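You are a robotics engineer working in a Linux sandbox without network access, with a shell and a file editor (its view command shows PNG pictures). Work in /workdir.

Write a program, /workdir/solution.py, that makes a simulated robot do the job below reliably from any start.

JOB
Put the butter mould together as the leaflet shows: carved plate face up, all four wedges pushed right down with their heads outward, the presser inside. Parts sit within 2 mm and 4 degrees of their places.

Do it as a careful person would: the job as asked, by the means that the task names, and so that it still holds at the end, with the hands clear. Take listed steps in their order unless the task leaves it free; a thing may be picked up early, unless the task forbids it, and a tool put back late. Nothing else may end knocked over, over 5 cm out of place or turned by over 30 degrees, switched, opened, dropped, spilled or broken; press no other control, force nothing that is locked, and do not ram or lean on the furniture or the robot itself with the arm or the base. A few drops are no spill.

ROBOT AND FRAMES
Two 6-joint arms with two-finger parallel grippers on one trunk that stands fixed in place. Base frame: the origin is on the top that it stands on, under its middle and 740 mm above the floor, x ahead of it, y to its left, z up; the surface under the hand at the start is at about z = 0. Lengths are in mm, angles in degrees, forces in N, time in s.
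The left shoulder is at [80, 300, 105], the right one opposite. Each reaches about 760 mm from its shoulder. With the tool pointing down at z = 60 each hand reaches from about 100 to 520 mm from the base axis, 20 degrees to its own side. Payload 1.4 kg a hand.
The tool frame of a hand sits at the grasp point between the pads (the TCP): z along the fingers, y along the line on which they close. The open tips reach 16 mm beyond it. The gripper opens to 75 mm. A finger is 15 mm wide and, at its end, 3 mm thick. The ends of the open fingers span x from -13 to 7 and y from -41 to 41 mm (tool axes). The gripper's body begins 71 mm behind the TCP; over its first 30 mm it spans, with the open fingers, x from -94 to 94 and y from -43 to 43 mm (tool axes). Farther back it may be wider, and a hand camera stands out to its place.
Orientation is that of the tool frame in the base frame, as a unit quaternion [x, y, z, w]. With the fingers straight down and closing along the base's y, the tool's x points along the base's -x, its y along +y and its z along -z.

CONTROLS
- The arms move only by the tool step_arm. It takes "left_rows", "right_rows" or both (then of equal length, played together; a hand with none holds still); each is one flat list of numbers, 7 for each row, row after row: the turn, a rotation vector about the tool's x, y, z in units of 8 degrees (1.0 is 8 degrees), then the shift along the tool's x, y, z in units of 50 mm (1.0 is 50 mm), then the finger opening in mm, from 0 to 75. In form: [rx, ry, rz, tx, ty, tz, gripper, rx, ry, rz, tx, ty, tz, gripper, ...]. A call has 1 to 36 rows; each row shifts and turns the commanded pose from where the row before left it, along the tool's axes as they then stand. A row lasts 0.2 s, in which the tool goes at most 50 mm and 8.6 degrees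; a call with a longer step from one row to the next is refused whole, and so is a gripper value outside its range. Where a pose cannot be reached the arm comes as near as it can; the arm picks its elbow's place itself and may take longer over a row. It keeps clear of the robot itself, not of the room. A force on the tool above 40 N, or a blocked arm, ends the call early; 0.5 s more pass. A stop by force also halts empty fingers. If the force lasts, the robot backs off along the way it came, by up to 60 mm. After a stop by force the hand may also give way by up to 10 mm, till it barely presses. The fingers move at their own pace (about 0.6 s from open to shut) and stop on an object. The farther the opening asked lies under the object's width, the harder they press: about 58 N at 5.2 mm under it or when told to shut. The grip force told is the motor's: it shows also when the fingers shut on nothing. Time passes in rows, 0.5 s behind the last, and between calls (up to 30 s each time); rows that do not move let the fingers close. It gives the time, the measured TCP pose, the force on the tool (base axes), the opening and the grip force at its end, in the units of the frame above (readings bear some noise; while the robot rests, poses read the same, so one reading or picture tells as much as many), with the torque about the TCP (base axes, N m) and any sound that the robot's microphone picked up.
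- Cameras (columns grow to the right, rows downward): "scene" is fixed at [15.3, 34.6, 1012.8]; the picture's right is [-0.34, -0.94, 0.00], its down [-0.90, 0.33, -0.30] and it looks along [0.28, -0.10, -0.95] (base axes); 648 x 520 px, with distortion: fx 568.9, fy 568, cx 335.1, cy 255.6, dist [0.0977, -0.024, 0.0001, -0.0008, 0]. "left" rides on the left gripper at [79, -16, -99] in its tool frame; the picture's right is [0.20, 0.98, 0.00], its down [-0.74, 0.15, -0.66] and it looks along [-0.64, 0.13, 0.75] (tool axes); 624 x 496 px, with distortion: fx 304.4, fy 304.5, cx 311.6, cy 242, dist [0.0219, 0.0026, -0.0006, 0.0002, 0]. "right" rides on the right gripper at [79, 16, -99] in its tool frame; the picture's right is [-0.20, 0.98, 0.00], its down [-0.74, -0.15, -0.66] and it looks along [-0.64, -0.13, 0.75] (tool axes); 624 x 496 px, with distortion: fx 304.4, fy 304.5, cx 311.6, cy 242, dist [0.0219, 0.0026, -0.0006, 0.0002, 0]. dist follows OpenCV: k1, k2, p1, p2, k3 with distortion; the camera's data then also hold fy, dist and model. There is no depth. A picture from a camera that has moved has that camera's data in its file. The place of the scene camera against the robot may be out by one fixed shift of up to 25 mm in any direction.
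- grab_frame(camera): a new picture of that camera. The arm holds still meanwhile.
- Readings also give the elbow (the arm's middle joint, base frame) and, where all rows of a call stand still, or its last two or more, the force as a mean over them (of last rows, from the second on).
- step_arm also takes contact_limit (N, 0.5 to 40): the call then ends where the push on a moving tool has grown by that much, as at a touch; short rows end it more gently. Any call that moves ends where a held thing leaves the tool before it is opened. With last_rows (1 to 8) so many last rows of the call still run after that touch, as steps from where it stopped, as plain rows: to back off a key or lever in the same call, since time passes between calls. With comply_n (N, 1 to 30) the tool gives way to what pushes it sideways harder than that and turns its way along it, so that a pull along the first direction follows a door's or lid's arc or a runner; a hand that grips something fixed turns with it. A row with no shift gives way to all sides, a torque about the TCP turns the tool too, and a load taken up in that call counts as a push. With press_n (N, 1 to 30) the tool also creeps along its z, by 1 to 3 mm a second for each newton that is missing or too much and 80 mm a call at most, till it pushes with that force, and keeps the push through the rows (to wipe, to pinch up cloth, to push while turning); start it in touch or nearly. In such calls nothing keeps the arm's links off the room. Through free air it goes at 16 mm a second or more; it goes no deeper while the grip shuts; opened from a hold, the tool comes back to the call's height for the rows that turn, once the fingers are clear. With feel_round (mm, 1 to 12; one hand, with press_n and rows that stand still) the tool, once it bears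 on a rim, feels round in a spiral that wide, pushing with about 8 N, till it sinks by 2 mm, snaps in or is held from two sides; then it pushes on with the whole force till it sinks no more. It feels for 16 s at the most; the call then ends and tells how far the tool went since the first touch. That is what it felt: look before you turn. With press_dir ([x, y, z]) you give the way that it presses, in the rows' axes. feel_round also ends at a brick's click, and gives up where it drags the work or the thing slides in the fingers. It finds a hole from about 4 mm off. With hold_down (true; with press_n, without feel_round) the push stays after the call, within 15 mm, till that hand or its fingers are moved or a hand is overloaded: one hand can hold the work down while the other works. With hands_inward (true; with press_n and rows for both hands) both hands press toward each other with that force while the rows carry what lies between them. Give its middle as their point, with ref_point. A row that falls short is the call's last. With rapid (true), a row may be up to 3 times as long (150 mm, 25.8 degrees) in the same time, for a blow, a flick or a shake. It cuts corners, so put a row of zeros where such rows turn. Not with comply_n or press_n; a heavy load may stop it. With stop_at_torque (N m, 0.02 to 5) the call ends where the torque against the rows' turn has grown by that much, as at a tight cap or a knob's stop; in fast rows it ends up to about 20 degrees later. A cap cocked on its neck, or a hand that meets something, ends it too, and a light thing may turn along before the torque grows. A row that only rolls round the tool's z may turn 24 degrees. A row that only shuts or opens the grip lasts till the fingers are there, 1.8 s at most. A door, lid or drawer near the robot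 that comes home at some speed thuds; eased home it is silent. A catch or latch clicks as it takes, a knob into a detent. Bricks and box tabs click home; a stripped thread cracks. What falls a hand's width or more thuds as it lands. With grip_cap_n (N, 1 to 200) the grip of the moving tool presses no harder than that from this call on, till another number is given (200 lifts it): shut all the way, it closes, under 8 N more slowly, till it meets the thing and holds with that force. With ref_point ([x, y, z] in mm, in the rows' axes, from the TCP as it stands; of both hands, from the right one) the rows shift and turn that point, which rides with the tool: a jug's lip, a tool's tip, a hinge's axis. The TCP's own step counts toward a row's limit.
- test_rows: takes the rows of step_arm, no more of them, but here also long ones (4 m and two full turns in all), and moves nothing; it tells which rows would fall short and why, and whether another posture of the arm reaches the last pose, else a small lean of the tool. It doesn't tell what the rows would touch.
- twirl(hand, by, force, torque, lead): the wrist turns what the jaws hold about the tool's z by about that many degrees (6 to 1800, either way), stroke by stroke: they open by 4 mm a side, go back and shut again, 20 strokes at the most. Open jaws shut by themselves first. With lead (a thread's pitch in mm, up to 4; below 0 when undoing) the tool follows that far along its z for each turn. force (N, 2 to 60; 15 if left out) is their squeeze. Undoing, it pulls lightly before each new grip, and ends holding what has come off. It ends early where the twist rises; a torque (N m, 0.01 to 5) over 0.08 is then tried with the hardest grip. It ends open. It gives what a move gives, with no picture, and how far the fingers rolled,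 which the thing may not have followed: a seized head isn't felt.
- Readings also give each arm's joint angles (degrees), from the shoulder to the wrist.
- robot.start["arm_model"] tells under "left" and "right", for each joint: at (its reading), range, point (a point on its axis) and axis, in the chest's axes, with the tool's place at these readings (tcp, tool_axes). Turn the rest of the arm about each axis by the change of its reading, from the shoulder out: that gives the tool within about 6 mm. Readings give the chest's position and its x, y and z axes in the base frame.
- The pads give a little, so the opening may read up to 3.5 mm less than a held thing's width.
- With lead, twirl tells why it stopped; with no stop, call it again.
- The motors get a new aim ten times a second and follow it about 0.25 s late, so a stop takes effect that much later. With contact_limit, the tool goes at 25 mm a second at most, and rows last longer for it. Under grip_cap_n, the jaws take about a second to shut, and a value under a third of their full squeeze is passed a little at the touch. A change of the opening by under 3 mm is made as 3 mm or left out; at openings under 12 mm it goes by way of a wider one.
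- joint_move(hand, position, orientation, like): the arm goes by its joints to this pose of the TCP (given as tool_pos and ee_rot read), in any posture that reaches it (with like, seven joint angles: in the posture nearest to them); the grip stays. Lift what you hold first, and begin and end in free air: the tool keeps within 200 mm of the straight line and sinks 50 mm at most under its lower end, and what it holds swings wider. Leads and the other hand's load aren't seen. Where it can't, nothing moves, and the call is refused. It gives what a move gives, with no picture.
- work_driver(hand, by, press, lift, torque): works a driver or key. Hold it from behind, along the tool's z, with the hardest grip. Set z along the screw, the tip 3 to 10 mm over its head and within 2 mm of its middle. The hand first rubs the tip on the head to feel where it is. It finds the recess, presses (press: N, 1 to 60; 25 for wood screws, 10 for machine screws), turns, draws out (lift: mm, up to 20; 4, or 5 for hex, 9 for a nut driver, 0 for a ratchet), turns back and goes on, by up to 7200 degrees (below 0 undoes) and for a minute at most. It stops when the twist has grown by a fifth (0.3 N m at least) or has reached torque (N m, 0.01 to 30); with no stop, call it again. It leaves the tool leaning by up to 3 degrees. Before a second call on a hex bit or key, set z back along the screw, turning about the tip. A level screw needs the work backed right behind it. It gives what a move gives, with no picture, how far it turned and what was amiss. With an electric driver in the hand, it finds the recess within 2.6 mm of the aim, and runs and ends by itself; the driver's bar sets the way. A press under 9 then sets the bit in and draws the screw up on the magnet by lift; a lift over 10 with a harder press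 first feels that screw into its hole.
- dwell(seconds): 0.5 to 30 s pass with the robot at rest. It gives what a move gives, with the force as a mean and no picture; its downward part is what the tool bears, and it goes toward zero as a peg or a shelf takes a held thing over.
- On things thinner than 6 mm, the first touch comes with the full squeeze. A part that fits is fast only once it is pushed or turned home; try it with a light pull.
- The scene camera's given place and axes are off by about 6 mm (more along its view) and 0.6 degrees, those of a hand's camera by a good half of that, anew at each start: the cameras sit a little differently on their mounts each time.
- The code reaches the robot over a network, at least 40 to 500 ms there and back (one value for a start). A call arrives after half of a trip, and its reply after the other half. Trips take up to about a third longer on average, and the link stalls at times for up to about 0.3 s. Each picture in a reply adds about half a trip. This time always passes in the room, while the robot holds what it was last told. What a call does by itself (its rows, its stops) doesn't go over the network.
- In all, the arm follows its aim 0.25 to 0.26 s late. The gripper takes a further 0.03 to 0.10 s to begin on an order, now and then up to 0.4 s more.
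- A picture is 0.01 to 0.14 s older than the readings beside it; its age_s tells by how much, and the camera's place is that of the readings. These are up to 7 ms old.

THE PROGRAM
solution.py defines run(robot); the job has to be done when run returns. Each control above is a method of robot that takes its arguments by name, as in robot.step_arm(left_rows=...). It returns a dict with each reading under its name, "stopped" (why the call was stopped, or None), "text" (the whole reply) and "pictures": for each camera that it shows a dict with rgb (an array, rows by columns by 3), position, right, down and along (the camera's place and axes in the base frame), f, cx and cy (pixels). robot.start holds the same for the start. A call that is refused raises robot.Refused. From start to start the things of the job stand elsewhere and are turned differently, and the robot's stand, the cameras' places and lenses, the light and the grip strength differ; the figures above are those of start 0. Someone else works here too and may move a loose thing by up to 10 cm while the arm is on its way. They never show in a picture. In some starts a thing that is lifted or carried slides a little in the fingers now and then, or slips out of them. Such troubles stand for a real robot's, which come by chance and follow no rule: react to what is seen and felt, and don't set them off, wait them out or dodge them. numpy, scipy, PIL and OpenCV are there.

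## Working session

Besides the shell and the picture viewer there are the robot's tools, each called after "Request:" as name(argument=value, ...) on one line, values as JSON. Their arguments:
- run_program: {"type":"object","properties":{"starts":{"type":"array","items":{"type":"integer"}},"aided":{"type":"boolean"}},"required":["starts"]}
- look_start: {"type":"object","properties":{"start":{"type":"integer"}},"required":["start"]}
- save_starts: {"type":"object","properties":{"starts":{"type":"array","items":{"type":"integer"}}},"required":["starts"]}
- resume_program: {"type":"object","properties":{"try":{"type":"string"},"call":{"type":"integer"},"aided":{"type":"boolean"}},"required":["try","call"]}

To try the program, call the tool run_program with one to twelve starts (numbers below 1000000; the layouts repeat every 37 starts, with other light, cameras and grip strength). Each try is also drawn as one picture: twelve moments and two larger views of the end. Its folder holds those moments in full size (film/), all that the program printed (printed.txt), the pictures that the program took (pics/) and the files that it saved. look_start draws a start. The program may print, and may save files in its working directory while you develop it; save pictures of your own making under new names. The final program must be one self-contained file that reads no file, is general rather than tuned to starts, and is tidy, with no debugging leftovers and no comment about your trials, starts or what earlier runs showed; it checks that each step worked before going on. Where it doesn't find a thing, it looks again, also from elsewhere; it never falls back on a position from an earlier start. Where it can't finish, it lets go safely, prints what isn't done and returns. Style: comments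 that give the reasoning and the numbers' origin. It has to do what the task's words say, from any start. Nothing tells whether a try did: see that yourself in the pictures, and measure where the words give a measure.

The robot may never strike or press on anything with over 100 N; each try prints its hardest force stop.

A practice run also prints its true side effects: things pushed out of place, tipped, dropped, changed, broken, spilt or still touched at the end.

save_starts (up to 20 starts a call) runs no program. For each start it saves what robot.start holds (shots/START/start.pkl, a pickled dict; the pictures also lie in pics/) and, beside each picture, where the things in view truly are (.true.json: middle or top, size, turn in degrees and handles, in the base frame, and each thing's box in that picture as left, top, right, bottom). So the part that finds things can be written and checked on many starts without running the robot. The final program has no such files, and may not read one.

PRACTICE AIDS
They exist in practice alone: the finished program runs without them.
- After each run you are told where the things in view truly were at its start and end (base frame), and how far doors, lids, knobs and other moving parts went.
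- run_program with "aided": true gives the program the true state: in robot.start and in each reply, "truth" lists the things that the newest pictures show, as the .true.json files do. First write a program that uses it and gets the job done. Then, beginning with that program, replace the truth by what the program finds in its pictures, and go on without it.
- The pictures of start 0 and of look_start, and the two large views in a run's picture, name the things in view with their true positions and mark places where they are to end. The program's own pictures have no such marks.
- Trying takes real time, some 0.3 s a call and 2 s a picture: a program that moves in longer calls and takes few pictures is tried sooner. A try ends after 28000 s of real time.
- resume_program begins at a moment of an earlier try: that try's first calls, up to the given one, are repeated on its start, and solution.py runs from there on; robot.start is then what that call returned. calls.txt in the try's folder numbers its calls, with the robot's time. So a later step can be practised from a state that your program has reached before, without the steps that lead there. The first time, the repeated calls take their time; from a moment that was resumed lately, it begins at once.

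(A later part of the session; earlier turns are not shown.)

```bash
cd /workdir; cat dev/src/60_bench*
```

```text
# ---------------------------------------------------------------------------
# The bench: two hands, the things, looking at them and getting past them
# ---------------------------------------------------------------------------

STOCK = {"board": 1, "plate": 1, "side": 2, "end": 2, "wedge": 4, "presser": 1, "block": 1, "rack": 1}
PARKED = np.array([40.0, -30.0, 95.0, 85.0, 0.0, 0.0])  # folded over its foot and swung aside (left arm)
# The leaflet and the walls stand beyond the work, so no hand swings about farther out than this.
AHEAD, ASIDE = 490.0, 640.0
# Shares of a thing's edges that are found where they are expected. A right
# pose gives about 0.85, and a wrong one seldom more than 0.4.
SURE, GOOD, FAIR, SEEN = 0.9, 0.72, 0.65, 0.58
# More doubt to try where a thing may have been nudged, sit askew on its seat, or have slid between the pads.
NUDGED = [np.array([8, 8, 0, 0, 0, 3])]
ASKEW = [np.array([4, 4, 6, 5, 5, 4])]
SLID = [np.array([3, 0.3, 3, 0.5, 4, 0.5]), np.array([10, 0.5, 10, 1, 15, 1])]
# The fingers fill a picture's lower middle, so what is looked at goes above or beside them (degrees, cost).
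AIMS = [(21, 0, 0), (14, 25, 6), (14, -25, 6), (28, 0, 12)]
# The middle of the work space first, then all round it.
SURVEY = [(330, 300), (330, -300), (330, 0), (300, 560), (260, -520), (520, 150), (520, -150), (160, 0),
          (500, 450), (480, -450), (720, 0)]


def flat(mm, degrees):
    """The doubt about a thing that lies on something level."""
    return np.array([mm, mm, 0, 0, 0, degrees])


def parked(hand):
    return PARKED * [SIGN[hand.side], 1, 1, 1, 1, 1]


def trespasses(hand, points):
    """Whether points of a hand come where the other arm parks."""
    return bool(np.any((points[:, 0] < 275) & (SIGN[hand.side] * points[:, 1] < -250)))


def in_free_air(hand, points):
    return points[:, 0].max() < AHEAD and np.abs(points[:, 1]).max() < ASIDE and STAND.depth(points).min() > 15 \
        and not trespasses(hand, points)


class ThingFit(Fit):
    """The fit of some things, or else of the fingers, to a picture of a hand's camera."""

    def __init__(self, view, hand, fitted=(), around=()):
        self.belief, self.things = hand.belief, [*fitted, *(thing for thing in around if thing not in fitted)]
        hands = list(dict.fromkeys([hand, *(thing.parent for thing in self.things if thing.held)]))
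        keys = [hand.mount, *dict.fromkeys([*fitted, *(thing.root for thing in fitted)])]
        keys += [key for h in hands for key in (h.offsets, h.slack) if fitted]
        self.gain = self.belief.whiten(keys)
        items = [Item(thing.solid, thing in fitted) for thing in self.things]
        items += [Item(solid, not fitted and solid is not BODY, False, 1.2) for _ in hands for solid in GRIPPER]

        def poses_of(x):
            values = self.belief.tried(keys, self.gain @ x)
            poses = [thing.pose(values) for thing in self.things] + [T for h in hands for T in h.gripper(values)]
            return [inv(hand.camera(values)) @ poses]

        super().__init__([view], items, poses_of, self.gain.shape[1])

    def tally(self, things=None):
        """How many edge points of these things, or of all, were found, and how many are in sight."""
        chosen = slice(None) if things is None else [self.things.index(thing) for thing in things]
        return self.found[chosen].sum(), self.count[chosen].sum()

    def share(self, things=None):
        found, count = self.tally(things)
        return found / max(count, 1)

    def merit(self):
        found, count = self.tally()
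        return found - (count - found)

    def accept(self):
        self.belief.absorb(self.gain, self.x, self.information)


class Bench:
    def __init__(self, robot):
        self.robot, self.belief = robot, Belief()
        self.values = self.belief.values
        self.hands = [Hand(robot, side, self.belief) for side in SIGN]
        self.things = [self.belief.enrol(Thing(kind, self.values)) for kind, n in STOCK.items() for _ in range(n)]
        self.board, self.block, self.rack = (self.all(kind)[0] for kind in ("board", "block", "rack"))
        self.in_vain = []   # the camera poses from which a close look showed nothing
        for part, pose in zip(self.all("side") + self.all("end"), PLACES_IN_RACK):
            self.put(part, self.rack, pose, np.array([2, 0.7, 0.2, 1, 0.1, 0.5]))
        for part, pose in zip(self.all("wedge"), PLACES_IN_BLOCK):
            self.put(part, self.block, pose, np.array([1, 0.5, 0.5, 1, 1.5, 1.5]))
        for hand in self.hands:
            # The open fingers' outlines show how the camera sits on the hand.
            fit = ThingFit(hand.lens, hand).search().polish()
            if fit.share() > SEEN:
                fit.accept()

    def all(self, kind):
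        return [thing for thing in self.things if thing.kind == kind]

    def group(self, head):
        """A thing with all that stands in or on it."""
        return [thing for thing in self.things if head in (thing, thing.parent)]

    def put(self, thing, parent, pose, spread):
        thing.parent = parent
        if isinstance(parent, Thing):
            thing.home = parent, pose
        self.belief.declare(thing, pose, spread)

    # -- looking ------------------------------------------------------------

    def in_view(self, view, hand):
        eye = inv(hand.camera())
        found = []
        for thing in self.things:
            if thing.known:
                points = apply(eye @ thing.pose(), thing.solid.points[::5])
                if np.any((points[:, 2] > 30) & view.shows(view.project(points), -30)):
                    found.append(thing)
        return found

    def look(self, hand, doubtful=(), view=None, patient=False):
        """Takes a picture and corrects what is known.

        Returns for each thing whether it is where it was expected, as far as the
        picture tells. A loose thing that plainly is not, is forgotten, unless the look is patient.
        """
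        view = view or hand.picture()
        things, groups, verdicts = self.in_view(view, hand), {}, {}
        for thing in things:
            groups.setdefault(thing if thing in doubtful else thing.root, []).append(thing)
        for head in groups:
            if head.root is head:
                self.belief.loosen(head, np.full(6, 0.15) if head.held else flat(0.2, 0.05))

        def note(fit, head):
            for thing in groups[head]:
                found, count = fit.tally([thing])
                if count >= 25 and not 0.3 < found / count < 0.5:
                    verdicts[thing] = bool(found / count >= 0.5)
            found, count = fit.tally(groups[head])
            verdicts.pop(head, None)
            if count >= (25 if fit.share(groups[head]) > SEEN else 50):
                verdicts[head] = bool(fit.share(groups[head]) > SEEN)

        # What stands where it was shows where the camera is; the rest is then sought one by one.
        steady = [head for head in groups if not head.held and head not in doubtful]
        while steady:
            fit = ThingFit(view, hand, [thing for head in steady for thing in groups[head]], things).search().polish()
            poor = [head for head in steady if fit.share(groups[head]) < GOOD and fit.tally(groups[head])[1] >= 10]
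            if not poor:
                if fit.tally()[0] >= 25:
                    fit.accept()
                    for head in steady:
                        note(fit, head)
                break
            steady = [head for head in steady if head not in poor]
        for head in sorted(groups, key=lambda thing: thing.root is not thing or thing.held):
            if head not in steady:
                note(self.follow_up(view, hand, head, groups[head], things), head)
        for head in groups:
            if head.parent is None and verdicts.get(head) is False and not patient:
                head.forget()
        return verdicts

    def follow_up(self, view, hand, head, group, things):
        """Fits a group where it is expected, then with more doubt; that must fit clearly better to count."""
        before, best = self.belief.state(), None
        for doubt in [np.zeros(6), *(SLID if head.held else ASKEW if head.parent else NUDGED)]:
            self.belief.restore(before)
            self.belief.loosen(head, doubt)
            fit = ThingFit(view, hand, group, things).search()
            fit = (fit.search(6) if doubt.any() else fit).polish()
            if best is None or fit.merit() > best.merit() + max(20, 0.15 * best.tally()[1]):
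                best, state = fit, self.belief.state()
            if best.share() > SURE or best.tally()[1] < 25:
                break
        self.belief.restore(before)
        if best.share() > SEEN and best.tally()[1] >= 25:
            self.belief.restore(state)
            best.accept()
        return best

    def sight(self, hand, q, thing):
        """How many edge points of a thing and its parts a hand would see from these joint angles."""
        now, hand.q = hand.q, q
        fit = ThingFit(hand.lens, hand, self.group(thing), self.group(hand.load))
        edges, hand.q = Edges(hand.lens, fit.items, fit.poses[0], 3), now
        return len(edges.points)

    # -- searching ----------------------------------------------------------

    def missing(self):
        return [thing for thing in self.things if thing.root is thing and not thing.known]

    def view_point(self, point, distance, slant=0, used=()):
        """Brings a camera to look at a point from about that far and that slant, unlike the cameras in used.

        Returns its hand, if one can.
        """
        ways = np.array(list(itertools.product(range(0, 360, 30), range(0, 65, 10), range(0, 360, 20),
                                               (0.85, 1.0, 1.3, 1.7, 2.2))))
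        eyes = np.tile(np.eye(4), (len(ways), 1, 1))
        eyes[:, :3, :3] = Rotation.from_euler("ZYZ", ways[:, :3], degrees=True).as_matrix()
        eyes[:, :3, 3] = (*point, 30) + eyes[:, :3, 2] * distance * ways[:, 3:]
        alike = sum(np.exp(15 * (eyes[:, :3, 2] @ unit(camera[:3, 3] - (*point, 30)) - 1)) for camera in used)
        options = []
        for hand, (up, aside, penalty) in itertools.product([hand for hand in self.hands if not hand.load], AIMS):
            tools = eyes @ DOWN @ inv(self.values[hand.mount] @ rx(up) @ ry(aside))
            joints, rooms = hand.joints(tools)
            costs = (np.abs(ways[:, 1] - slant) + 60 * np.abs(ways[:, 3] - 1) + np.abs(joints[:, 4:]).sum(1) / 15
                     + norm(point - foot_of(hand.side)[:2]) / 15 + 100 * alike + penalty)
            options += [(costs[k], hand, tools[k], joints[k]) for k in np.flatnonzero(rooms > 4)]
        points, safe = {hand: self.moving_points(hand) for hand in self.hands}, self.safe_height()
        for _, hand, tool, q in sorted(options, key=lambda option: option[0]):
            there = apply(tool, points[hand])
            if there[:, 2].min() > safe and in_free_air(hand, there):
                self.park(self.other(hand))
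                hand.opening = 0.0
                self.cross(hand, q, settle=True)
                return hand
        return None

    def likely_places(self, view, hand, low=(120, -700), high=(820, 780)):
        """(score, thing, pose) for the missing things in a picture of a hand or of the scene, the best first."""
        if hand:
            self.look(hand, view=view)
            known = ThingFit(view, hand, around=self.in_view(view, hand))
            wood = WoodMap(view, hand.camera(), known.items, known.poses[0], low, high)
        else:
            # The scene camera may be out by 25 mm, so the known things get a wide berth.
            known = [thing for thing in self.things if thing.known]
            wood = WoodMap(view, view.given, [Item(thing.solid, grow=15.0) for thing in known],
                           [inv(view.given) @ thing.pose() for thing in known], low, high)
        places = []
        for root in self.missing():
            group = self.group(root)
            for rest in RESTS[root.kind]:
                poses = [thing.pose({**self.values, root: rest}) for thing in group]
                places += [(score, root, pose @ rest)
                           for score, pose in wood.places([thing.solid for thing in group], poses, 4)]
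        return sorted(places, key=lambda place: -place[0])

    def identify(self, point, size, slant):
        """Looks closely at a point and takes the missing thing that fits best there, if any does."""
        hand = self.view_point(point, 210 + 1.4 * size, slant, self.in_vain[-4:])
        if not hand:
            return
        view = hand.picture()
        places = self.likely_places(view, hand, point - 70, point + 70)
        before, best, state = self.belief.state(), None, None
        for score, root, pose in places:
            if score > max(1.35, places[0][0] - 0.3) and root.kind not in TOPPLING:
                # Till the arm's errors are known, the place may be some centimetres off.
                self.belief.declare(root, pose, flat(40, 8))
                things = self.in_view(view, hand)
                fit = ThingFit(view, hand, [thing for thing in things if thing.root is root], things)
                fit.search(12).search(6).search(3).polish()
                # Plate and presser have the same outline, but only the plate is carved.
                right_kind = root.kind not in ("plate", "presser") or \
                    looks_carved(view, fit.poses[0][0]) == (root.kind == "plate")
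                # From some sides the edges of the thin plate run together.
                enough = FAIR if root.kind == "plate" else GOOD
                if right_kind and fit.share() > enough and (best is None or fit.merit() > best.merit()):
                    best, state = fit, self.belief.state()
                self.belief.restore(before)
        if best:
            self.belief.restore(state)
            best.accept()
        else:
            self.in_vain.append(hand.camera())

    def hunt(self, point):
        """Looks at a point from four sides, and finds the parts that have fallen or been knocked askew there."""
        shots = []
        for _ in range(4):
            if hand := self.view_point(point, 300, 25, [shot.camera for shot in shots]):
                view = hand.picture()
                self.look(hand, view=view, patient=True)
                shots.append(Shot(view, hand.camera(), hand.gripper()))
        if len(shots) > 1:
            self.sort_out(shots, point)

    def sort_out(self, shots, point):
        """Tries the lost parts where they last stood and where the shots' edges suggest, and takes the best fits."""
        def around(*but):
            return [thing for thing in self.obstacles(but) if norm(thing.pose()[:2, 3] - point) < 300]

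        def has_room(part, pose):
            # The block's shape lacks its slots.
            ignore = [self.block] if part.kind == "wedge" and pose[2, 2] > 0.97 else []
            core = apply(pose, part.solid.core)
            return self.clearance(core, ignore, 0.0) > -2 and core[:, 2].min() > -4

        for part in around():
            pinned = part.kind in HOLDERS or part.kind == "plate" and part.parent is self.board and part.seat
            if not pinned and norm(part.pose()[:2, 3] - point) < 130:
                fit = StereoFit(shots, part.solid, part.pose(), around(part))
                if fit.count[0] > 100 and (fit.share < SEEN or not part.solid.covers(part.pose(), fit.pose, 4)):
                    part.forget()
        while lost := [part for part in self.missing() if part.kind not in HOLDERS and part.last_place is not None]:
            fits = []
            for part in {part.kind: part for part in lost}.values():
                poses = [like.home[0].pose() @ like.home[1] for like in lost
                         if like.kind == part.kind and like.home and like.home[0].known]
                for pose in EdgeSpace(shots, around(), point, part.kind == "wedge").poses(part.solid)[:400]:
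                    if len(poses) < 12 and not any(part.solid.covers(other, pose, 5) for other in poses) \
                            and has_room(part, pose):
                        poses.append(pose)
                fits += [(StereoFit(shots, part.solid, pose, around()), part) for pose in poses]
            fits = [(fit, part) for fit, part in fits
                    if fit.share > FAIR and fit.count[0] > 100 and has_room(part, fit.pose)]
            if not fits:
                return
            fit, part = max(fits, key=lambda pair: pair[0].merit)
            self.lay(part, self.right_way_up(part, fit.pose, shots))

    @staticmethod
    def right_way_up(part, pose, shots):
        """A side or the plate has the same outline upside down."""
        if part.kind not in ("side", "plate"):
            return pose
        # A side that has toppled has its foot nearer to where it stood.
        flip = shift(*part.solid.middle) @ rx(180) @ shift(*-part.solid.middle)
        up, down = sorted((pose, pose @ flip), key=lambda T: norm(T[:2, 3] - part.last_place) - 200 * T[2, 2])
        blank = part.kind == "plate" and not any(looks_carved(shot.view, inv(shot.camera) @ up) for shot in shots)
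        return down if blank else up

    def lay(self, part, pose):
        """Takes a part to be at about this pose: in or on a holder, flat on the table, or leaning."""
        middle, lowest = apply(pose, part.solid.middle), apply(pose, part.solid.corners)[:, 2].min()
        for holder in self.obstacles():
            over = apply(inv(holder.pose()), middle)
            if holder.kind in HOLDERS and holder.solid.depth(np.array([*over[:2], 2])) < 0:
                return self.put(part, holder, inv(holder.pose()) @ pose, np.full(6, 1.5))
        for rest, half in itertools.product(RESTS[part.kind], (0,) if part.kind == "wedge" else (0, 180)):
            spot = pose @ rz(half) @ inv(rest)
            if lowest < 5 and spot[2, 2] > 0.995:
                level = rz(yaw_of(spot)) @ rest
                level[:2, 3] += (middle - apply(level, part.solid.middle))[:2]
                return self.put(part, None, level, flat(2, 2))
        return self.put(part, None, shift(z=-lowest * (lowest < 5)) @ pose, np.full(6, 1.5))

    def search(self, wanted):
        """Finds the things whose places are not known; it is a setback if a wanted one stays lost.

        A part that was lost is hunted for where it was last. Then the scene camera, and the hands from here
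        and there, give leads. A thing in full view scores about 1.8; a second round, from lower down, takes
        up weaker leads for the wanted things.
        """
        points = [thing.last_place for thing in self.missing() if thing.last_place is not None]
        for sought, slant, enough, kinds in ((self.things, 0, 1.6, TOPPLING),
                                             (wanted, 30, 1.42, (*TOPPLING, "plate", "presser"))):
            for thing in sought:
                if not thing.known and thing.root.kind in kinds and thing.last_place is not None:
                    self.hunt(thing.last_place)
            for point in [None, *points, *np.array(SURVEY)]:
                if all(thing.known for thing in sought):
                    return
                tried = []
                for score, root, pose in self.leads(point, slant):
                    lead = apply(pose, root.solid.middle)[:2]
                    if score > enough and not root.known and all(norm(lead - other) > 80 for other in tried) \
                            and self.clearance(np.array([[*lead, 5]])) > 5:
                        tried.append(lead)
                        if root.kind in TOPPLING:
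                            self.hunt(lead)
                        else:
                            self.identify(lead, root.solid.radius, slant + 25)
        for thing in wanted:
            if not thing.known:
                raise Setback(f"the {thing.root.kind} is nowhere to be seen")

    def leads(self, point, slant):
        """Likely places round a point, or all over the table as the scene camera shows it."""
        if point is None:
            for hand in self.hands:
                self.park(hand)
            return self.likely_places(View(self.robot.grab_frame(camera="scene")["pictures"]["scene"]), None)
        hand = self.view_point(point, 400, slant)
        return self.likely_places(hand.picture(), hand) if hand else []

    # -- keeping clear ------------------------------------------------------

    def other(self, hand):
        return self.hands[hand is self.hands[0]]

    def obstacles(self, ignore=()):
        return [thing for thing in self.things if thing.known and not thing.root.held and thing not in ignore]

    def clearance(self, points, ignore=(), far=40.0):
        """The least distance of points from the things that are not held, up to far."""
        least = far
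        for solid, pose in [(STAND, np.eye(4)), *((thing.solid, thing.pose()) for thing in self.obstacles(ignore))]:
            local = apply(inv(pose), points)
            near = local[np.all((local > solid.corners.min(0) - least) & (local < solid.corners.max(0) + least), -1)]
            if len(near):
                least = min(least, solid.depth(near).min())
        return least

    def safe_height(self):
        """20 mm over the tallest thing; a seated wedge, at 95 mm, is taller than any loose part."""
        return 20 + max([95, *(apply(thing.pose(), thing.solid.corners)[:, 2].max() for thing in self.obstacles())])

    def moving_points(self, hand):
        """Points on a hand and on what it carries, in the tool's frame."""
        carried = self.group(hand.load) if hand.load else []
        return np.vstack([hand.points(hand.gap if hand.load else max(hand.gap, hand.opening))]
                         + [apply(inv(hand.pose()) @ thing.pose(), thing.solid.points[::3]) for thing in carried])

    def way_up(self, hand, tool):
        """The joints' path straight up from a pose, till the hand and its load are over everything."""
        path, points, safe = [], self.moving_points(hand), self.safe_height()
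        for height in np.arange(0, 400, 8.0):
            q = hand.lifted(tool, height)
            if q is None:
                break
            path.append(q)
            if apply(hand.pose(q=q), points)[:, 2].min() > safe:
                break
        if not path:
            raise Setback("out of reach")
        return path

    def cross(self, hand, goal, settle=False):
        """Lifts the hand and takes it to these joint angles, folding the arm as far as a safe swing needs."""
        up, points, safe = self.way_up(hand, hand.pose()), self.moving_points(hand), self.safe_height()
        start = up[-1]
        short = np.abs(goal - start).max() < 12
        for fold in np.arange(0, 1.01, 0.1):
            a, b = (q + fold * (PARKED - q) * [0, 1, 1, 1, 0, 0] for q in (start, goal))
            swept = np.vstack([apply(hand.pose(q=q), points) for q in np.linspace(a, b, 12)])
            if short or (swept[:, 2].min() > safe - 5 and in_free_air(hand, swept)):
                break
        legs = [np.linspace(p, q, int(np.abs(q - p).max() / 3) + 2) for p, q in ((start, a), (a, b), (b, goal))]
        hand.follow(np.vstack([up, *legs]), settle=settle)

    def park(self, hand):
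        if np.abs(hand.q - parked(hand)).max() > 5:
            self.cross(hand, parked(hand))

    def go_above(self, hand, tool):
        """Takes the hand to a safe height over a pose, with the other one out of its way."""
        self.park(self.other(hand))
        self.cross(hand, self.way_up(hand, tool)[-1], settle=True)
```

```bash
cd /workdir; cat dev/src/50_hand* dev/src/15_shapes* dev/src/37_space*
```

```text
# ---------------------------------------------------------------------------
# One arm. Poses outside this class are true poses; the robot's readings
# differ from them by joint offsets, which the pictures reveal.
# ---------------------------------------------------------------------------

# The readings are "mostly 2 to 6 degrees" off, most of it in the wrist.
OFFSET_SPREAD = np.array([1.0, 1.5, 2.0, 2.5, 2.5, 4.0])
# What the offsets leave unexplained: backlash and bending (mm, degrees).
SLACK_SPREAD = np.array([2.0, 2.0, 2.0, 0.7, 0.7, 0.7])
# A hand camera sits off its given place by a good half of 6 mm and 0.6 degrees.
MOUNT_SPREAD = np.array([2.0, 2.0, 4.0, 0.35, 0.35, 0.35])
# mm in a row of 0.2 s; the robot allows 50 mm and 8.6 degrees.
FAST, SLOW, CREEP = 42.0, 10.0, 2.5
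MOST_TURN = 7.5
OVER = 34.0   # so far short of a grip, the fingertips are still clear of the part
# Degrees for each joint, a little more than its friction holds back; the signs
# make the joints' effects on the tool nearly cancel.
SHAKE = np.array([0.7, 1.1, -1.1, 1.0, -1.0, -0.8])
DYING_AWAY = (-0.88, 0.72, -0.58, 0.47, -0.38, 0.28, -0.16, 0.0)


def way_off(tool):
    """The direction nearest to straight up in which open fingers slide off what is between them."""
    return unit(np.array([0, 0, 1.001]) - tool[2, 1] * tool[:3, 1])


class Hand:
    def __init__(self, robot, side, belief):
        self.robot, self.side, self.belief, self.values = robot, side, belief, belief.values
        self.note(robot.start)
        self.aim, self.opening = self.q.copy(), 75.0
        self.load, self.load_gap = None, 0.0
        self.droop = np.zeros(6)   # how far the aim must lie beyond the joints, through weight
        self.q_seen = self.q.copy()
        self.lens = View(robot.start["pictures"][side])
        self.given_mount = inv(forward(side, self.q)) @ self.lens.given
        self.offsets, self.slack, self.mount = map(belief.enrol, (Offsets(), Unknown(), Unknown()))
        belief.declare(self.offsets, np.zeros(6), OFFSET_SPREAD)
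        belief.declare(self.slack, np.eye(4), SLACK_SPREAD)
        belief.declare(self.mount, self.given_mount, MOUNT_SPREAD)
        # The offsets are such that the fingertips are only "some millimetres" off.
        gain = belief.whiten([self.offsets])
        slopes = np.array([forward(side, self.q + 0.01 * column)[:3, 3] - forward(side, self.q)[:3, 3]
                           for column in gain[belief.slots[self.offsets]].T]).T / 0.01
        belief.absorb(gain, np.zeros(6), np.eye(6) + slopes.T @ slopes / 6.0 ** 2)

    def note(self, reply):
        read = shift(*reply[self.side + "_tool_pos"])
        read[:3, :3] = Rotation.from_quat(reply[self.side + "_ee_rot"]).as_matrix()
        self.q, self.gap = inverse(self.side, read)[0], reply[self.side + "_finger_gap"]

    def pose(self, values=None, q=None):
        values = values or self.values
        return forward(self.side, (self.q if q is None else q) + values[self.offsets]) @ values[self.slack]

    def camera(self, values=None):
        return self.pose(values) @ (values or self.values)[self.mount]

    def gripper(self, values=None):
        """The poses of the solids in GRIPPER."""
        return self.pose(values) @ [shift(y=-self.gap / 2), shift(y=self.gap / 2), np.eye(4)]

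    def joints(self, tools):
        return inverse(self.side, tools @ inv(self.values[self.slack]), self.values[self.offsets])

    def points(self, opening):
        """Points on the fingers, the body, the wrist motor and the camera, in the tool's frame."""
        return np.vstack([HAND_POINTS * (1, SIGN[self.side], 1),
                          *((FINGER_POINTS + (0, opening / 2, 0)) * (1, sign, 1) for sign in BOTH)])

    def picture(self):
        """A new picture; its place also tells how far the joints have crept since the last reading."""
        view = View(self.robot.grab_frame(camera=self.side)["pictures"][self.side])
        self.q = inverse(self.side, view.given @ inv(self.given_mount))[0]
        keep = 0.95 * np.exp(-np.abs(self.q - self.q_seen).max() / 50)
        self.values[self.slack] = pose_of(keep * vector_of(self.values[self.slack]))
        self.belief.fade(self.slack, keep, SLACK_SPREAD * np.sqrt(1 - keep ** 2))
        self.q_seen = self.q.copy()
        return view

    def play(self, aims):
        """Gives the joints these aims, one for each row."""
        for first in range(0, len(aims), 36):
            rows, before = [], self.aim
            for aim in aims[first:first + 36]:
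                step = vector_of(inv(forward(self.side, self.aim)) @ forward(self.side, aim))
                rows += [*step[3:] / 8, *step[:3] / 50, self.opening]
                self.aim = aim
            try:
                reply = self.robot.step_arm(**{self.side + "_rows": [float(x) for x in rows]})
            except self.robot.Refused as reason:
                self.aim = before
                raise Setback(str(reason)) from reason
            self.note(reply)
            short = [key for key in reply if "out of reach" in key]
            if reply["stopped"] or short:
                self.aim = self.q.copy()
            if self.load and self.gap < 0.6 * self.load_gap:
                part, self.load = self.load, None
                part.forget()
                # The stop comes about two rows after the slip.
                row = max(np.abs(np.array(aims) - self.q).max(1).argmin() - 2, 0)
                part.last_place += (self.pose(q=aims[row]) - self.pose())[:2, 3]
                raise Setback(f"the {part.kind} has slipped out of the fingers")
            if reply["stopped"] or short:
                raise Setback(reply["stopped"] or short[0])

    def follow(self, path, speed=FAST, shaking=False, settle=False):
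        """Moves the joints along a closely sampled path, easing in and out.

        Friction leaves the tool up to 3 mm off its aim. A light shaking on the
        way, or one that dies away at the end (settle), brings that to 0.4 mm.
        """
        path = np.vstack([self.aim, np.array(path) + self.droop])
        tools = [forward(self.side, q) for q in path]
        steps = np.array([vector_of(inv(a) @ b) for a, b in zip(tools, tools[1:])])
        lengths = np.maximum(np.linalg.norm(steps[:, :3], axis=1) / speed,
                             np.linalg.norm(steps[:, 3:], axis=1) / min(MOST_TURN, speed / 2))
        along = np.r_[0, np.cumsum(lengths + 1e-6)]
        for count in itertools.count(1):
            pace = np.minimum(np.minimum(np.arange(count) + 1, count - np.arange(count)) * SLOW / speed, 1)
            if pace.sum() >= along[-1]:
                break
        marks = np.cumsum(pace) / pace.sum() * along[-1]
        aims = np.array([np.interp(marks, along, column) for column in path.T]).T
        if shaking:
            aims[:-1] += 0.45 * np.outer((-1) ** np.arange(count - 1), SHAKE)
        if settle:
            aims = np.vstack([aims, aims[-1] + np.outer(DYING_AWAY, SHAKE)])
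        self.play(np.clip(aims, LOWEST + 0.3, HIGHEST - 0.3))
        if settle:
            self.droop += 0.7 * (np.clip(self.aim - self.q, -2, 2) - self.droop)

    def line(self, *goals):
        """The joints' path for straight moves of the tool through these poses."""
        path, here = [], self.pose(q=self.aim - self.droop)
        for goal in goals:
            step = vector_of(inv(here) @ goal)
            count = int(max(norm(step[:3]) / 8, norm(step[3:]) / 3)) + 1
            path += [here @ pose_of(step * k / count) for k in range(1, count + 1)]
            here = goal
        q, room = self.joints(np.array(path))
        if room.min() < -1:
            raise Setback("out of reach")
        return q

    def move(self, *goals, speed=SLOW, **how):
        self.follow(self.line(*goals), speed, **how)

    def grip(self, opening):
        self.opening = opening
        self.play([self.aim])

    def relax(self):
        """Takes the aim back to where the tool stands, so that it no longer pushes."""
        self.follow([self.q], SLOW)

    def lifted(self, tool, height):
        """The joints for the tool raised by so much, leaning outward as little as the arm's reach allows."""
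        q, room = self.joints(tool)
        about = shift(*tool[:3, 3]) @ rz(q[0])
        first = min(height, OVER)
        leaning = shift(*first * way_off(tool)) @ shift(z=height - first) @ about @ LEANS @ inv(about) @ tool
        joints, rooms = self.joints(leaning)
        good = np.flatnonzero(rooms > min(3.0, room - 0.5))
        return joints[good[0]] if len(good) else None

    def sink(self, tool, height, settle=False):
        """Comes down from above till the hand is that high over a pose."""
        above = norm((self.pose() - tool)[:3, 3])
        path = [self.lifted(tool, h) for h in np.linspace(above, height, int(abs(above - height) / 8) + 2)]
        if path[-1] is None:
            raise Setback("out of reach")
        self.follow([q for q in path if q is not None], 2 * SLOW, settle=settle)


LEANS = np.array([ry(-angle) for angle in np.arange(0, 75, 0.5)])

# ---------------------------------------------------------------------------
# The shapes, as measured in close pictures. A part's x runs along it and its
# origin is the middle of its underside; a wedge's origin is the tip of its
# straight back, and its head stands out toward +x.
# ---------------------------------------------------------------------------

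BOTH = (-1, 1)
BOARD_TOP, GROOVE_FLOOR, PLATE_TOP = 16.0, 11.0, 27.0
SIDE_Y = 36.5        # the middle of the grooves and of the mortises
SHOULDER_X = 70.0    # where a side's tenons begin
TENON_TOP = 47.2
RACK_FLOOR, RACK_SLOTS = 8.0, (-78, -26, 26, 78)
PLACES_IN_RACK = [shift(x, 0, RACK_FLOOR) @ rz(90) for x in RACK_SLOTS]  # the sides, then the ends
PLACES_IN_BLOCK = [shift(x, 0, 6) @ ry(1) for x in (-64.5, -26.5, 11.5, 49.5)]


def circle(x, radius, z):
    return [(x + radius * np.cos(a), radius * np.sin(a), z) for a in np.linspace(0, 2 * np.pi, 13)]


def board_shape():
    pieces = [box(-135, 135, -62, 62, 0, GROOVE_FLOOR), box(-70.7, 70.7, -28.4, 28.4, GROOVE_FLOOR, BOARD_TOP)]
    for s in BOTH:
        pieces += [box(s * 70.7, s * 135, -62, 62, GROOVE_FLOOR, BOARD_TOP),
                   box(-70.7, 70.7, s * 44.6, s * 62, GROOVE_FLOOR, BOARD_TOP),
                   lathe([(3, BOARD_TOP), (3, 20.5), (1.3, 24)], s * 52, 12)]
    return Solid(pieces)


def side_shape():
    pieces = [box(-SHOULDER_X, SHOULDER_X, -7.5, 7.5, 0, 70)]
    low, top = TENON_TOP - 24, TENON_TOP
    for s in BOTH:
        chamfer = box(s * 110, s * 110, -5, 5, low + 2.5, top - 2.5)[4:]
        pieces += [box(s * SHOULDER_X, s * 83.6, -7.5, 7.5, low, top),
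                   box(s * 83.6, s * 97, 4, 7.5, low, top), box(s * 83.6, s * 97, -7.5, -4, low, top),
                   np.vstack([box(s * 97, s * 106.7, -7.5, 7.5, low, top), chamfer])]
    return Solid(pieces)


def end_shape():
    low, top = 17.0, 42.5
    arch = [(s * x, z) for x, z in ((60, top), (60, 59.7), (45, 70.1), (22, 75.2)) for s in BOTH] + [(0, 76)]
    return Solid([box(-60, 60, -7, 7, 0, low), box(-28.4, 28.4, -7, 7, low, top), prism(arch, -7, 7)]
                 + [box(s * 44.6, s * 60, -7, 7, low, top) for s in BOTH])


def wedge_shape():
    return Solid([prism([(0, 0), (7.3, 0), (11.8, 37.8), (0, 37.8)], -3.5, 3.5),
                  prism([(0, 37.8), (19.6, 37.8), (19.6, 67.7), (15.4, 74), (0, 74)], -3.5, 3.5)], step=1.5)


def presser_shape():
    base = np.vstack([box(-67, 67, -26, 26, 0, 0)[::2], box(-69, 69, -28, 28, 2, 14)])
    return Solid([base, lathe([(13, 14), (10, 20.5)]), lathe([(10, 20.5), (10, 48.5)]),
                  lathe([(10, 48.5), (14, 59), (14, 80.5), (9, 83.5), (1, 84)])])


def rack_shape():
    return Solid([box(-95, 95, -55, 55, 0, RACK_FLOOR)]
                 + [box(x + s * 8.7, x + s * 15, -55, 55, RACK_FLOOR, 20) for x in RACK_SLOTS for s in BOTH])


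SHAPES = {
    "board": board_shape(),
    "plate": Solid([box(-69, 69, -28, 28, 0, 11)], marks=[circle(s * 52, 4, 11) for s in BOTH]),
    "side": side_shape(),
    "end": end_shape(),
    "wedge": wedge_shape(),
    "presser": presser_shape(),
    "block": Solid([box(-80, 80, -22, 22, 0, 30)]),
    "rack": rack_shape(),
}
# The ways in which a thing may lie on the table: upright, or fallen on its face.
RESTS = {kind: [np.eye(4)] for kind in SHAPES}
RESTS["side"].append(shift(0, 35, 7.5) @ rx(90))
RESTS["end"].append(shift(0, 38, 7) @ rx(90))
RESTS["wedge"] += [shift(0, 37 * s, 3.5) @ rx(90 * s) for s in BOTH]
HOLDERS, TOPPLING = ("board", "block", "rack"), ("side", "end", "wedge")
# The camera pole and the arms' feet.
STAND = Solid([box(-45, 45, -45, 45, 0, 1000)] + [lathe([(66, 0), (66, 150)], 60) + (0, s * 300, 0) for s in BOTH],
              edges=False)


def finger_shape(sign):
    """A finger in the tool's frame, with its pad at y = 0. Levels: z, near edge, far edge, pad, back."""
    levels = [(14, 6.7, -4, -0.3, 2.5), (1.2, 6.9, -17.4, 0.1, 4.6), (-13.2, 7.2, -28.6, 0.5, 7),
              (-43.3, 7.3, -52.1, 1.4, 19.4), (-54, 7.4, -60.5, 1.7, 23.8)]
    rings = [box(far, near, sign * pad, sign * back, z, z)[::2] for z, near, far, pad, back in levels]
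    return Solid([np.vstack(pair) for pair in zip(rings, rings[1:])], step=1.5)


def grid(x0, x1, y0, y1, z0, z1, step=12):
    """Points on the faces of a box."""
    axes = [np.linspace(a, b, int(np.ceil(abs(b - a) / step)) + 1) for a, b in ((x0, x1), (y0, y1), (z0, z1))]
    points = np.array(list(itertools.product(*axes)))
    return points[((points == (x0, y0, z0)) | (points == (x1, y1, z1))).any(1)]


FINGERS = {sign: finger_shape(sign) for sign in BOTH}
# What of the gripper's body may stand between its camera and the work.
BODY = Solid([box(-94, 12, -66, 66, -100, -54)], edges=False)
GRIPPER = [FINGERS[-1], FINGERS[1], BODY]
TIP = 16.0  # how far the fingertips reach beyond the TCP
# For keeping clear: a finger, and the left hand's body, wrist motor, camera and camera arm, 3 mm too large.
FINGER_POINTS = np.vstack([FINGERS[1].points[::3], box(-4, 7, 0, 3, TIP, TIP), grid(-62, 8, 2, 24, -62, -62)])
HAND_POINTS = np.vstack([grid(-97, 15, -46, 46, -101, -68), grid(-80, -8, -36, 36, -200, -101, 25),
                         grid(67, 110, -37, 3, -127, -80), grid(0, 70, -8, -8, -125, -125)])

# ---------------------------------------------------------------------------
# Finding a part that has fallen and may lie in any way, from several pictures
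# ---------------------------------------------------------------------------


class Shot:
    """A picture, with the poses of its camera and of the gripper in front of it."""

    def __init__(self, view, camera, gripper):
        self.view, self.camera, self.gripper = view, camera, gripper


class StereoFit(Fit):
    """The fit of a solid, from about 4 mm off this pose, to all shots; the things around it may hide it."""

    def __init__(self, shots, solid, pose, around):
        half = np.ptp(solid.corners, axis=0) / 2
        doubt = np.r_[4, 4, 4, np.degrees(4 / np.sqrt(half @ half - half ** 2))]
        others = [thing.pose() for thing in around]
        self.pose_at = lambda x: pose @ shift(*solid.middle) @ pose_of(x[:6] * doubt) @ shift(*-solid.middle)

        def poses_of(x):
            # Each camera's place is known to about 1 mm.
            return [inv(shift(*slack) @ shot.camera) @ [self.pose_at(x), *others, *shot.gripper]
                    for shot, slack in zip(shots, x[6:].reshape(-1, 3))]

        items = [Item(solid), *(Item(thing.solid, False) for thing in around), *GRIPPER_ITEMS]
        super().__init__([shot.view for shot in shots], items, poses_of, 6 + 3 * len(shots))
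        self.search(5, 600).polish()
        self.pose, self.share = self.pose_at(self.x), self.found[0] / max(self.count[0], 1)
        self.merit = 2 * self.found[0] - self.count[0]


class EdgeSpace:
    """For each cell of space round a point, and each direction: how well the shots agree on an unexplained edge."""

    CELL, REACH, HEIGHT = 3.5, 140.0, 115.0
    SLOPES = 12   # of a line in a picture
    # Forty directions, spread evenly over a half sphere by the golden angle.
    DIRECTIONS = np.array([(np.sqrt(1 - z * z) * np.cos(2.4 * k), np.sqrt(1 - z * z) * np.sin(2.4 * k), z)
                           for k, z in enumerate(np.linspace(0.0125, 0.9875, 40))])

    def __init__(self, shots, around, point, reddish):
        span = np.arange(-self.REACH, self.REACH, self.CELL)
        z, x, y = np.meshgrid(np.arange(0, self.HEIGHT, self.CELL), point[0] + span, point[1] + span, indexing="ij")
        self.cells, self.strides = np.c_[x.ravel(), y.ravel(), z.ravel()], np.array([len(span), 1, len(span) ** 2])
        self.up = unit(np.mean([unit(shot.camera[:3, 3] - (*point, 30)) for shot in shots], 0))
        votes, witnesses = np.zeros((len(self.DIRECTIONS), len(self.cells)), np.float32), np.zeros(len(self.cells))
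        for shot in shots:
            view, eye = shot.view, inv(shot.camera)
            wood, hidden = self._wood(shot, reddish)
            nearness, points = self._nearness(shot, around), apply(eye, self.cells)
            pixels = view.project(points)
            u, v = np.clip(np.rint(pixels).astype(int), 0, (view.width - 1, view.height - 1)).T
            seen = view.shows(pixels) & ~hidden[v, u]
            witnesses += seen
            near = np.flatnonzero(seen & wood[v, u])
            for row, direction in zip(votes, self.DIRECTIONS @ eye[:3, :3].T):
                run = direction[:2] - points[near, :2] * direction[2] / points[near, 2:]
                slope = np.rint(np.arctan2(run[:, 1], run[:, 0]) * self.SLOPES / np.pi).astype(int) % self.SLOPES
                row[near] += nearness[slope, v[near], u[near]]
        self.votes = (255 * (votes / np.maximum(witnesses, 0.5 + len(shots) / 2)) ** 2).astype(np.uint16)

    @staticmethod
    def _wood(shot, reddish):
        """Where a shot shows wood or its border, and where the gripper is in the way."""
        view = shot.view
        rays = view.rays(np.dstack(np.meshgrid(np.arange(view.width), np.arange(view.height))).reshape(-1, 2))
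        hidden = np.any([np.isfinite(solid.first_hit(inv(T)[:3, 3], rays @ T[:3, :3], 2.0))
                         for solid, T in zip(GRIPPER, inv(shot.camera) @ shot.gripper)], 0).reshape(view.height, -1)
        top = ~hidden & (view.warmth < np.percentile(view.warmth[~hidden], 35))
        wood = view.warmth > view.warmth[top].mean() + 0.1
        if reddish:
            # Against the top, log(red * blue / green ** 2) is about 0.16 on a wedge and -0.1 on the pale wood.
            redness = np.log(cv2.GaussianBlur(view.rgb, (0, 0), 1.0) + 6) @ (1, -2, 1)
            wood &= redness > redness[top].mean() + 0.03
        return cv2.dilate(np.uint8(wood), np.ones((9, 9))) > 0, hidden

    def _nearness(self, shot, around):
        """For each slope, a picture of how near an edge is that none of the things around explains."""
        # Steps of brightness count by their ratio, so that shade and sun are alike.
        soft = 1000 * np.log(cv2.GaussianBlur(shot.view.rgb, (0, 0), 0.8) + 15)
        dx, dy = (cv2.Sobel(soft, cv2.CV_32F, *order, scale=1 / 8) for order in ((1, 0), (0, 1)))
        edge = cv2.Canny(np.int16(dx), np.int16(dy), 15, 28, L2gradient=True)
        xx, xy, yy = (cv2.GaussianBlur((a * b).sum(-1), (0, 0), 1.2) for a, b in ((dx, dx), (dx, dy), (dy, dy)))
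        slope = 0.5 * np.arctan2(2 * xy, xx - yy) + np.pi / 2
        if around:
            known = Edges(shot.view, [Item(thing.solid) for thing in around],
                          [inv(shot.camera) @ thing.pose() for thing in around], 1)
            for pixel, run in zip(known.pixels, known.normals[:, ::-1] * (2, -2)):
                cv2.line(edge, np.int32(pixel - run), np.int32(pixel + run), 0, 2)
        others = [np.uint8((edge == 0) | (np.abs(np.sin(slope - angle)) > 0.4))
                  for angle in np.arange(self.SLOPES) * np.pi / self.SLOPES]
        return np.exp(-(np.array([cv2.distanceTransform(layer, cv2.DIST_L2, 3) for layer in others]) / 4) ** 2)

    def poses(self, solid):
        """For many turns of a solid, the pose in which its upper edges collect the most votes; the best first."""
        random, size = np.random.default_rng(0), len(self.cells)
        sharp = random.permutation(np.flatnonzero(solid.bend > 35))
        points, faces = solid.points[sharp] - solid.middle, np.array([solid.face_a[sharp], solid.face_b[sharp]])
        margin = int((solid.radius / self.CELL + 2) * self.strides.sum())
        votes, found = np.pad(self.votes, ((0, 0), (margin, margin))), []
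        # So many random turns come within about 6 degrees of any turn.
        for R in Rotation.from_quat(random.standard_normal((12000, 4))).as_matrix():
            chosen = np.flatnonzero((faces @ (self.up @ R)).max(0) > 0.3)[:60]
            starts = margin + np.rint(points[chosen] @ R.T / self.CELL).astype(int) @ self.strides
            rows = np.abs(solid.tangents[sharp[chosen]] @ R.T @ self.DIRECTIONS.T).argmax(1)
            # A loose part lies on the top or on something, so its lowest corner is under 50 mm.
            lowest = ((solid.corners - solid.middle) @ R[2]).min()
            low, high = (min(max(int((z - lowest) / self.CELL), 0) * self.strides[2], size) for z in (-3, 50))
            if high > low:
                total = np.zeros(high - low, np.uint16)
                for row, start in zip(rows, starts):
                    total += votes[row, start + low:start + high]
                T = shift(*self.cells[low + total.argmax()])
                T[:3, :3] = R
                found.append((total.max() / len(chosen), T @ shift(*-solid.middle)))
        return [T for _, T in sorted(found, key=lambda entry: -entry[0])]
```

```bash
cd /workdir; cp -r dev/src dev/src_ctx8a; python3 dev/build.py debug; cat dev/build.py; cat dev/debug.py | head -120; time python3 dev/dry.py 3 2>&1 | tail -15
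```

```text
import glob,sys
s=''.join(open(f).read()+'\n' for f in sorted(glob.glob('/workdir/dev/src/*.py'))).rstrip('\n')+'\n'
while '\n\n\n\n' in s: s=s.replace('\n\n\n\n','\n\n\n')
for f in sys.argv[1:]: s+=open('/workdir/dev/'+f+'.py').read()
compile(s,'solution.py','exec')
open('/workdir/solution.py','w').write(s)

# ===== development only =====
import pickle, sys, time, traceback
import warnings; warnings.simplefilter('ignore')
np.set_printoptions(suppress=True, precision=2, linewidth=170)
DBG = dict(n=0, fits=[], log=[], t0=time.time())
def overlay_all(view, fits, z=1.5, gamma=.75):
    im = (255*(np.clip(view.rgb[:,:,::-1],0,255)/255.)**gamma).astype(np.uint8)
    im = cv2.resize(im,None,fx=z,fy=z,interpolation=cv2.INTER_CUBIC)
    for fit in fits:
        e = Edges(view, fit.items, fit._poses, 3)
        if not len(e.pixels): continue
        o,w = edge_peaks(*e.strength(view,3),3); m = (w*np.exp(-.5*(o/.7)**2)).max(1)
        for (u,v),mm,b in zip((e.pixels+.5)*z-.5,m,e.bare):
            cv2.circle(im,(int(u*8),int(v*8)),5,((0,255,0) if b else (255,255,0)) if mm>.15 else (0,0,255),-1,cv2.LINE_AA,3)
    return np.ascontiguousarray(im[::-1,::-1])
_polish = Fit.polish
def polish(self,*a,**k):
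    _polish(self,*a,**k); self._poses = self.poses[0]; DBG['fits'].append(self); return self
Fit.polish = polish
_accept = ThingFit.accept
def accept(self):
    self._ok = True; _accept(self)
ThingFit.accept = accept
_picture = Hand.picture
def picture(self):
    DBG['view'] = _picture(self); return DBG['view']
Hand.picture = picture
def describe(f): return ('' if hasattr(f,'_ok') else 'REJ ')+' '.join('%s %d/%.2f'%(t.kind[:3],c,s/c) for t,i,c,s in zip(f.things,f.items,f.count,f.found) if i.fitted and c)
def record(self, hand, tag, t0):
    n = DBG['n']; DBG['n'] += 1
    print('  %s %d %s call %d (%.1fs) %s'%(tag,n,hand.side[0],DBG.get('calls',0),time.process_time()-t0,' | '.join(describe(f) for f in DBG['fits'][-9:])))
    fits = [f for f in DBG['fits'] if hasattr(f,'_ok')]
    done = {t for f in fits for t,i in zip(f.things,f.items) if i.fitted}
    for f in DBG['fits'][::-1]:
        ts = {t for t,i in zip(f.things,f.items) if i.fitted}
        if not ts & done and (tag=='look' or not fits): fits.append(f); done |= ts
    cv2.imwrite('look%03d.jpg'%n, overlay_all(DBG['view'], fits), [1,80])
    V = self.belief.values
    DBG['log'].append(dict(n=n, side=hand.side, call=DBG.get('calls',0), pic=DBG.get('pic'), q=hand.q.copy(), gap=hand.gap, camera=hand.camera(), mount=V[hand.mount], offsets=V[hand.offsets],
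        things=[(t.kind, t.pose(), t.held) for t in self.things if t.known], truth=DBG.get('truth')))
    DBG['fits'] = []
_look = Bench.look
def look(self, hand, *a, **k):
    DBG['fits'] = []; t0 = time.process_time()
    seen = _look(self, hand, *a, **k); DBG['hand'] = hand
    record(self, hand, 'look', t0); return seen
Bench.look = look
_identify = Bench.identify
def identify(self, *a):
    t0 = time.process_time(); _identify(self, *a); record(self, DBG['hand'], 'IDENT', t0)
Bench.identify = identify
_likely = Bench.likely_places
def likely(self, *a):
    t0 = time.process_time(); p = _likely(self, *a)
    print('   places (%.1fs)'%(time.process_time()-t0), ' '.join('%s %.2f (%d,%d,%d)'%(t.kind[:3],s,*T[:2,3],yaw_of(T)) for s,t,T in p[:8])); return p
Bench.likely_places = likely
_carved = looks_carved
def looks_carved(view, pose):
    points = apply(pose, grid(-42, 42, -22, 22, 11, 11, 2)); size = int(16 * view.focal[0] / norm(pose[:3, 3])) | 1; light = view.rgb.sum(-1)
    darker = light / (cv2.morphologyEx(light, cv2.MORPH_CLOSE, np.ones((size, size))) + 1)
    print('   carved %.2f'%np.mean(sample(darker, view.project(points)[None]) < 0.82)); return _carved(view, pose)
_forget = Thing.forget
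def forget(thing): print('FORGET', now(), thing.kind, thing.pose()[:3,3]); _forget(thing)
Thing.forget = forget
class Spy:
    def __init__(s, robot): s.r = robot; s.start = robot.start; s.Refused = robot.Refused
    def __getattr__(s, name):
        f = getattr(s.r, name)
        def call(**k):
            r = f(**k); DBG['calls'] = DBG.get('calls',0)+1
            if name == 'grab_frame': DBG['pic'] = {a:b for a,b in r['pictures'][k['camera']].items() if a!='rgb'}
            else: DBG['reply'] = r
            if r.get('truth'): DBG['truth'] = r['truth']
            if r.get('stopped'): print('   STOPPED', DBG['calls'], r['stopped'])
            for key in r:
                if 'sound' in key or 'hear' in key: print('   SOUND', DBG['calls'], key, r[key])
            return r
        return call
def truth_pose(t):
    n=t['name'];c=t['centre'];T=shift(c[0],c[1],t['foot_top_z'][0])@rz(t['yaw'])
    k={'mould board':'board','carved plate':'plate','mould side':'side','arched mould end':'end','wedge':'wedge','butter presser':'presser','wedge block':'block','drying rack':'rack','butter mould leaflet':'leaflet'}[n]
    if k=='end': T=T@rz(90)
    if k=='wedge': T=T@shift(-10)
    return k,T
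def force(hand): return np.array(DBG['reply'][hand.side+'_wrist_force'])
def truth_survey(bench, truth):
    P = dict(truth_pose(t) for t in truth)
    for k in ('board','plate','presser','block','rack'): bench.put(bench.all(k)[0], None, P[k], flat(2,1))
def traced(name, before=None, after=None):
    f = globals()[name]
    def g(*a, **k):
        if before: before(*a, **k)
        r = f(*a, **k)
        if after: after(r, *a, **k)
        return r
    globals()[name] = g
def now(): return 'c%d t%.0f'%(DBG.get('calls',0), DBG.get('reply',{}).get('t',0))
def tell_plan(p, bench, *a):
    if isinstance(p, Handover): return print('HANDOVER', now(), p.part.kind, 'to', p.hand.side, 'width', p.grip.width, vector_of(p.grip.pose), 'at', vector_of(p.pose), 'cost %.1f'%p.cost)
    if not p.seat: return print('PICK', now(), p.part.kind, p.hand.side, 'width', p.grip.width, vector_of(p.grip.pose), 'lean %.0f'%np.degrees(np.arccos(-(p.part.pose()@p.grip.pose)[2,2])), 'from', p.part.pose()[:3,3], 'cost %.1f'%p.cost)
    print('PLAN', now(), p.part.kind, p.hand.side, 'lean %.0f'%np.degrees(np.arccos(-p.grip.pose[2,2])), 'tipped' if p.grip.reach is not p.grip else '', 'width', p.grip.width, 'from', p.part.pose()[:3,3], 'to', 'board' if p.seat.holder else 'table', p.pose[:3,3], 'cost %.1f'%p.cost)
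_lay = Bench.lay
def lay(self, part, T):
    _lay(self, part, T); print('LAID', now(), part.kind, part.parent and part.parent.kind, apply(part.pose(), part.solid.middle).round(), 'tilt %.0f'%np.degrees(np.arccos(np.clip(part.pose()[2,2],-1,1))))
Bench.lay = lay
_sort = Bench.sort_out
def sort_out(self, shots, point):
    t0 = time.process_time(); DBG['stereo'] = []; _sort(self, shots, point); DBG['fits'] = []
    print('  HUNT', now(), point, len(shots), '(%.0fs)'%(time.process_time()-t0), ' '.join(DBG['stereo'][:24]))
Bench.sort_out = sort_out
_stereo = StereoFit.__init__
def stereo(self, shots, solid, *a):
    _stereo(self, shots, solid, *a); DBG.setdefault('stereo',[]).append('%s %d/%.2f'%([k for k in SHAPES if SHAPES[k] is solid][0][:3], self.count[0], self.share))
StereoFit.__init__ = stereo
traced('next_plan', after=tell_plan)
traced('clearing', after=lambda r,b,p: print('CLEARING', r and r.part.kind))
traced('close_on', after=lambda r,b,h,p,g: print('  grasped gap %.1f'%h.gap, 'err', vector_of(p.values[p]@g.pose)))
traced('hand_over', after=lambda r,b,p: print('  handed', now(), 'err', vector_of(p.part.values[p.part]@p.grip.pose)))
traced('take', after=lambda r,b,p: print('  lifted', now(), 'err', vector_of(p.part.values[p.part]@p.grip.pose)))
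INSPECTED c232 t359 [ 0.  0. 27.] / END c233 t363 real 10
t 363.19999999998794
real	0m11.375s
user	0m13.787s
sys	0m0.140s
```

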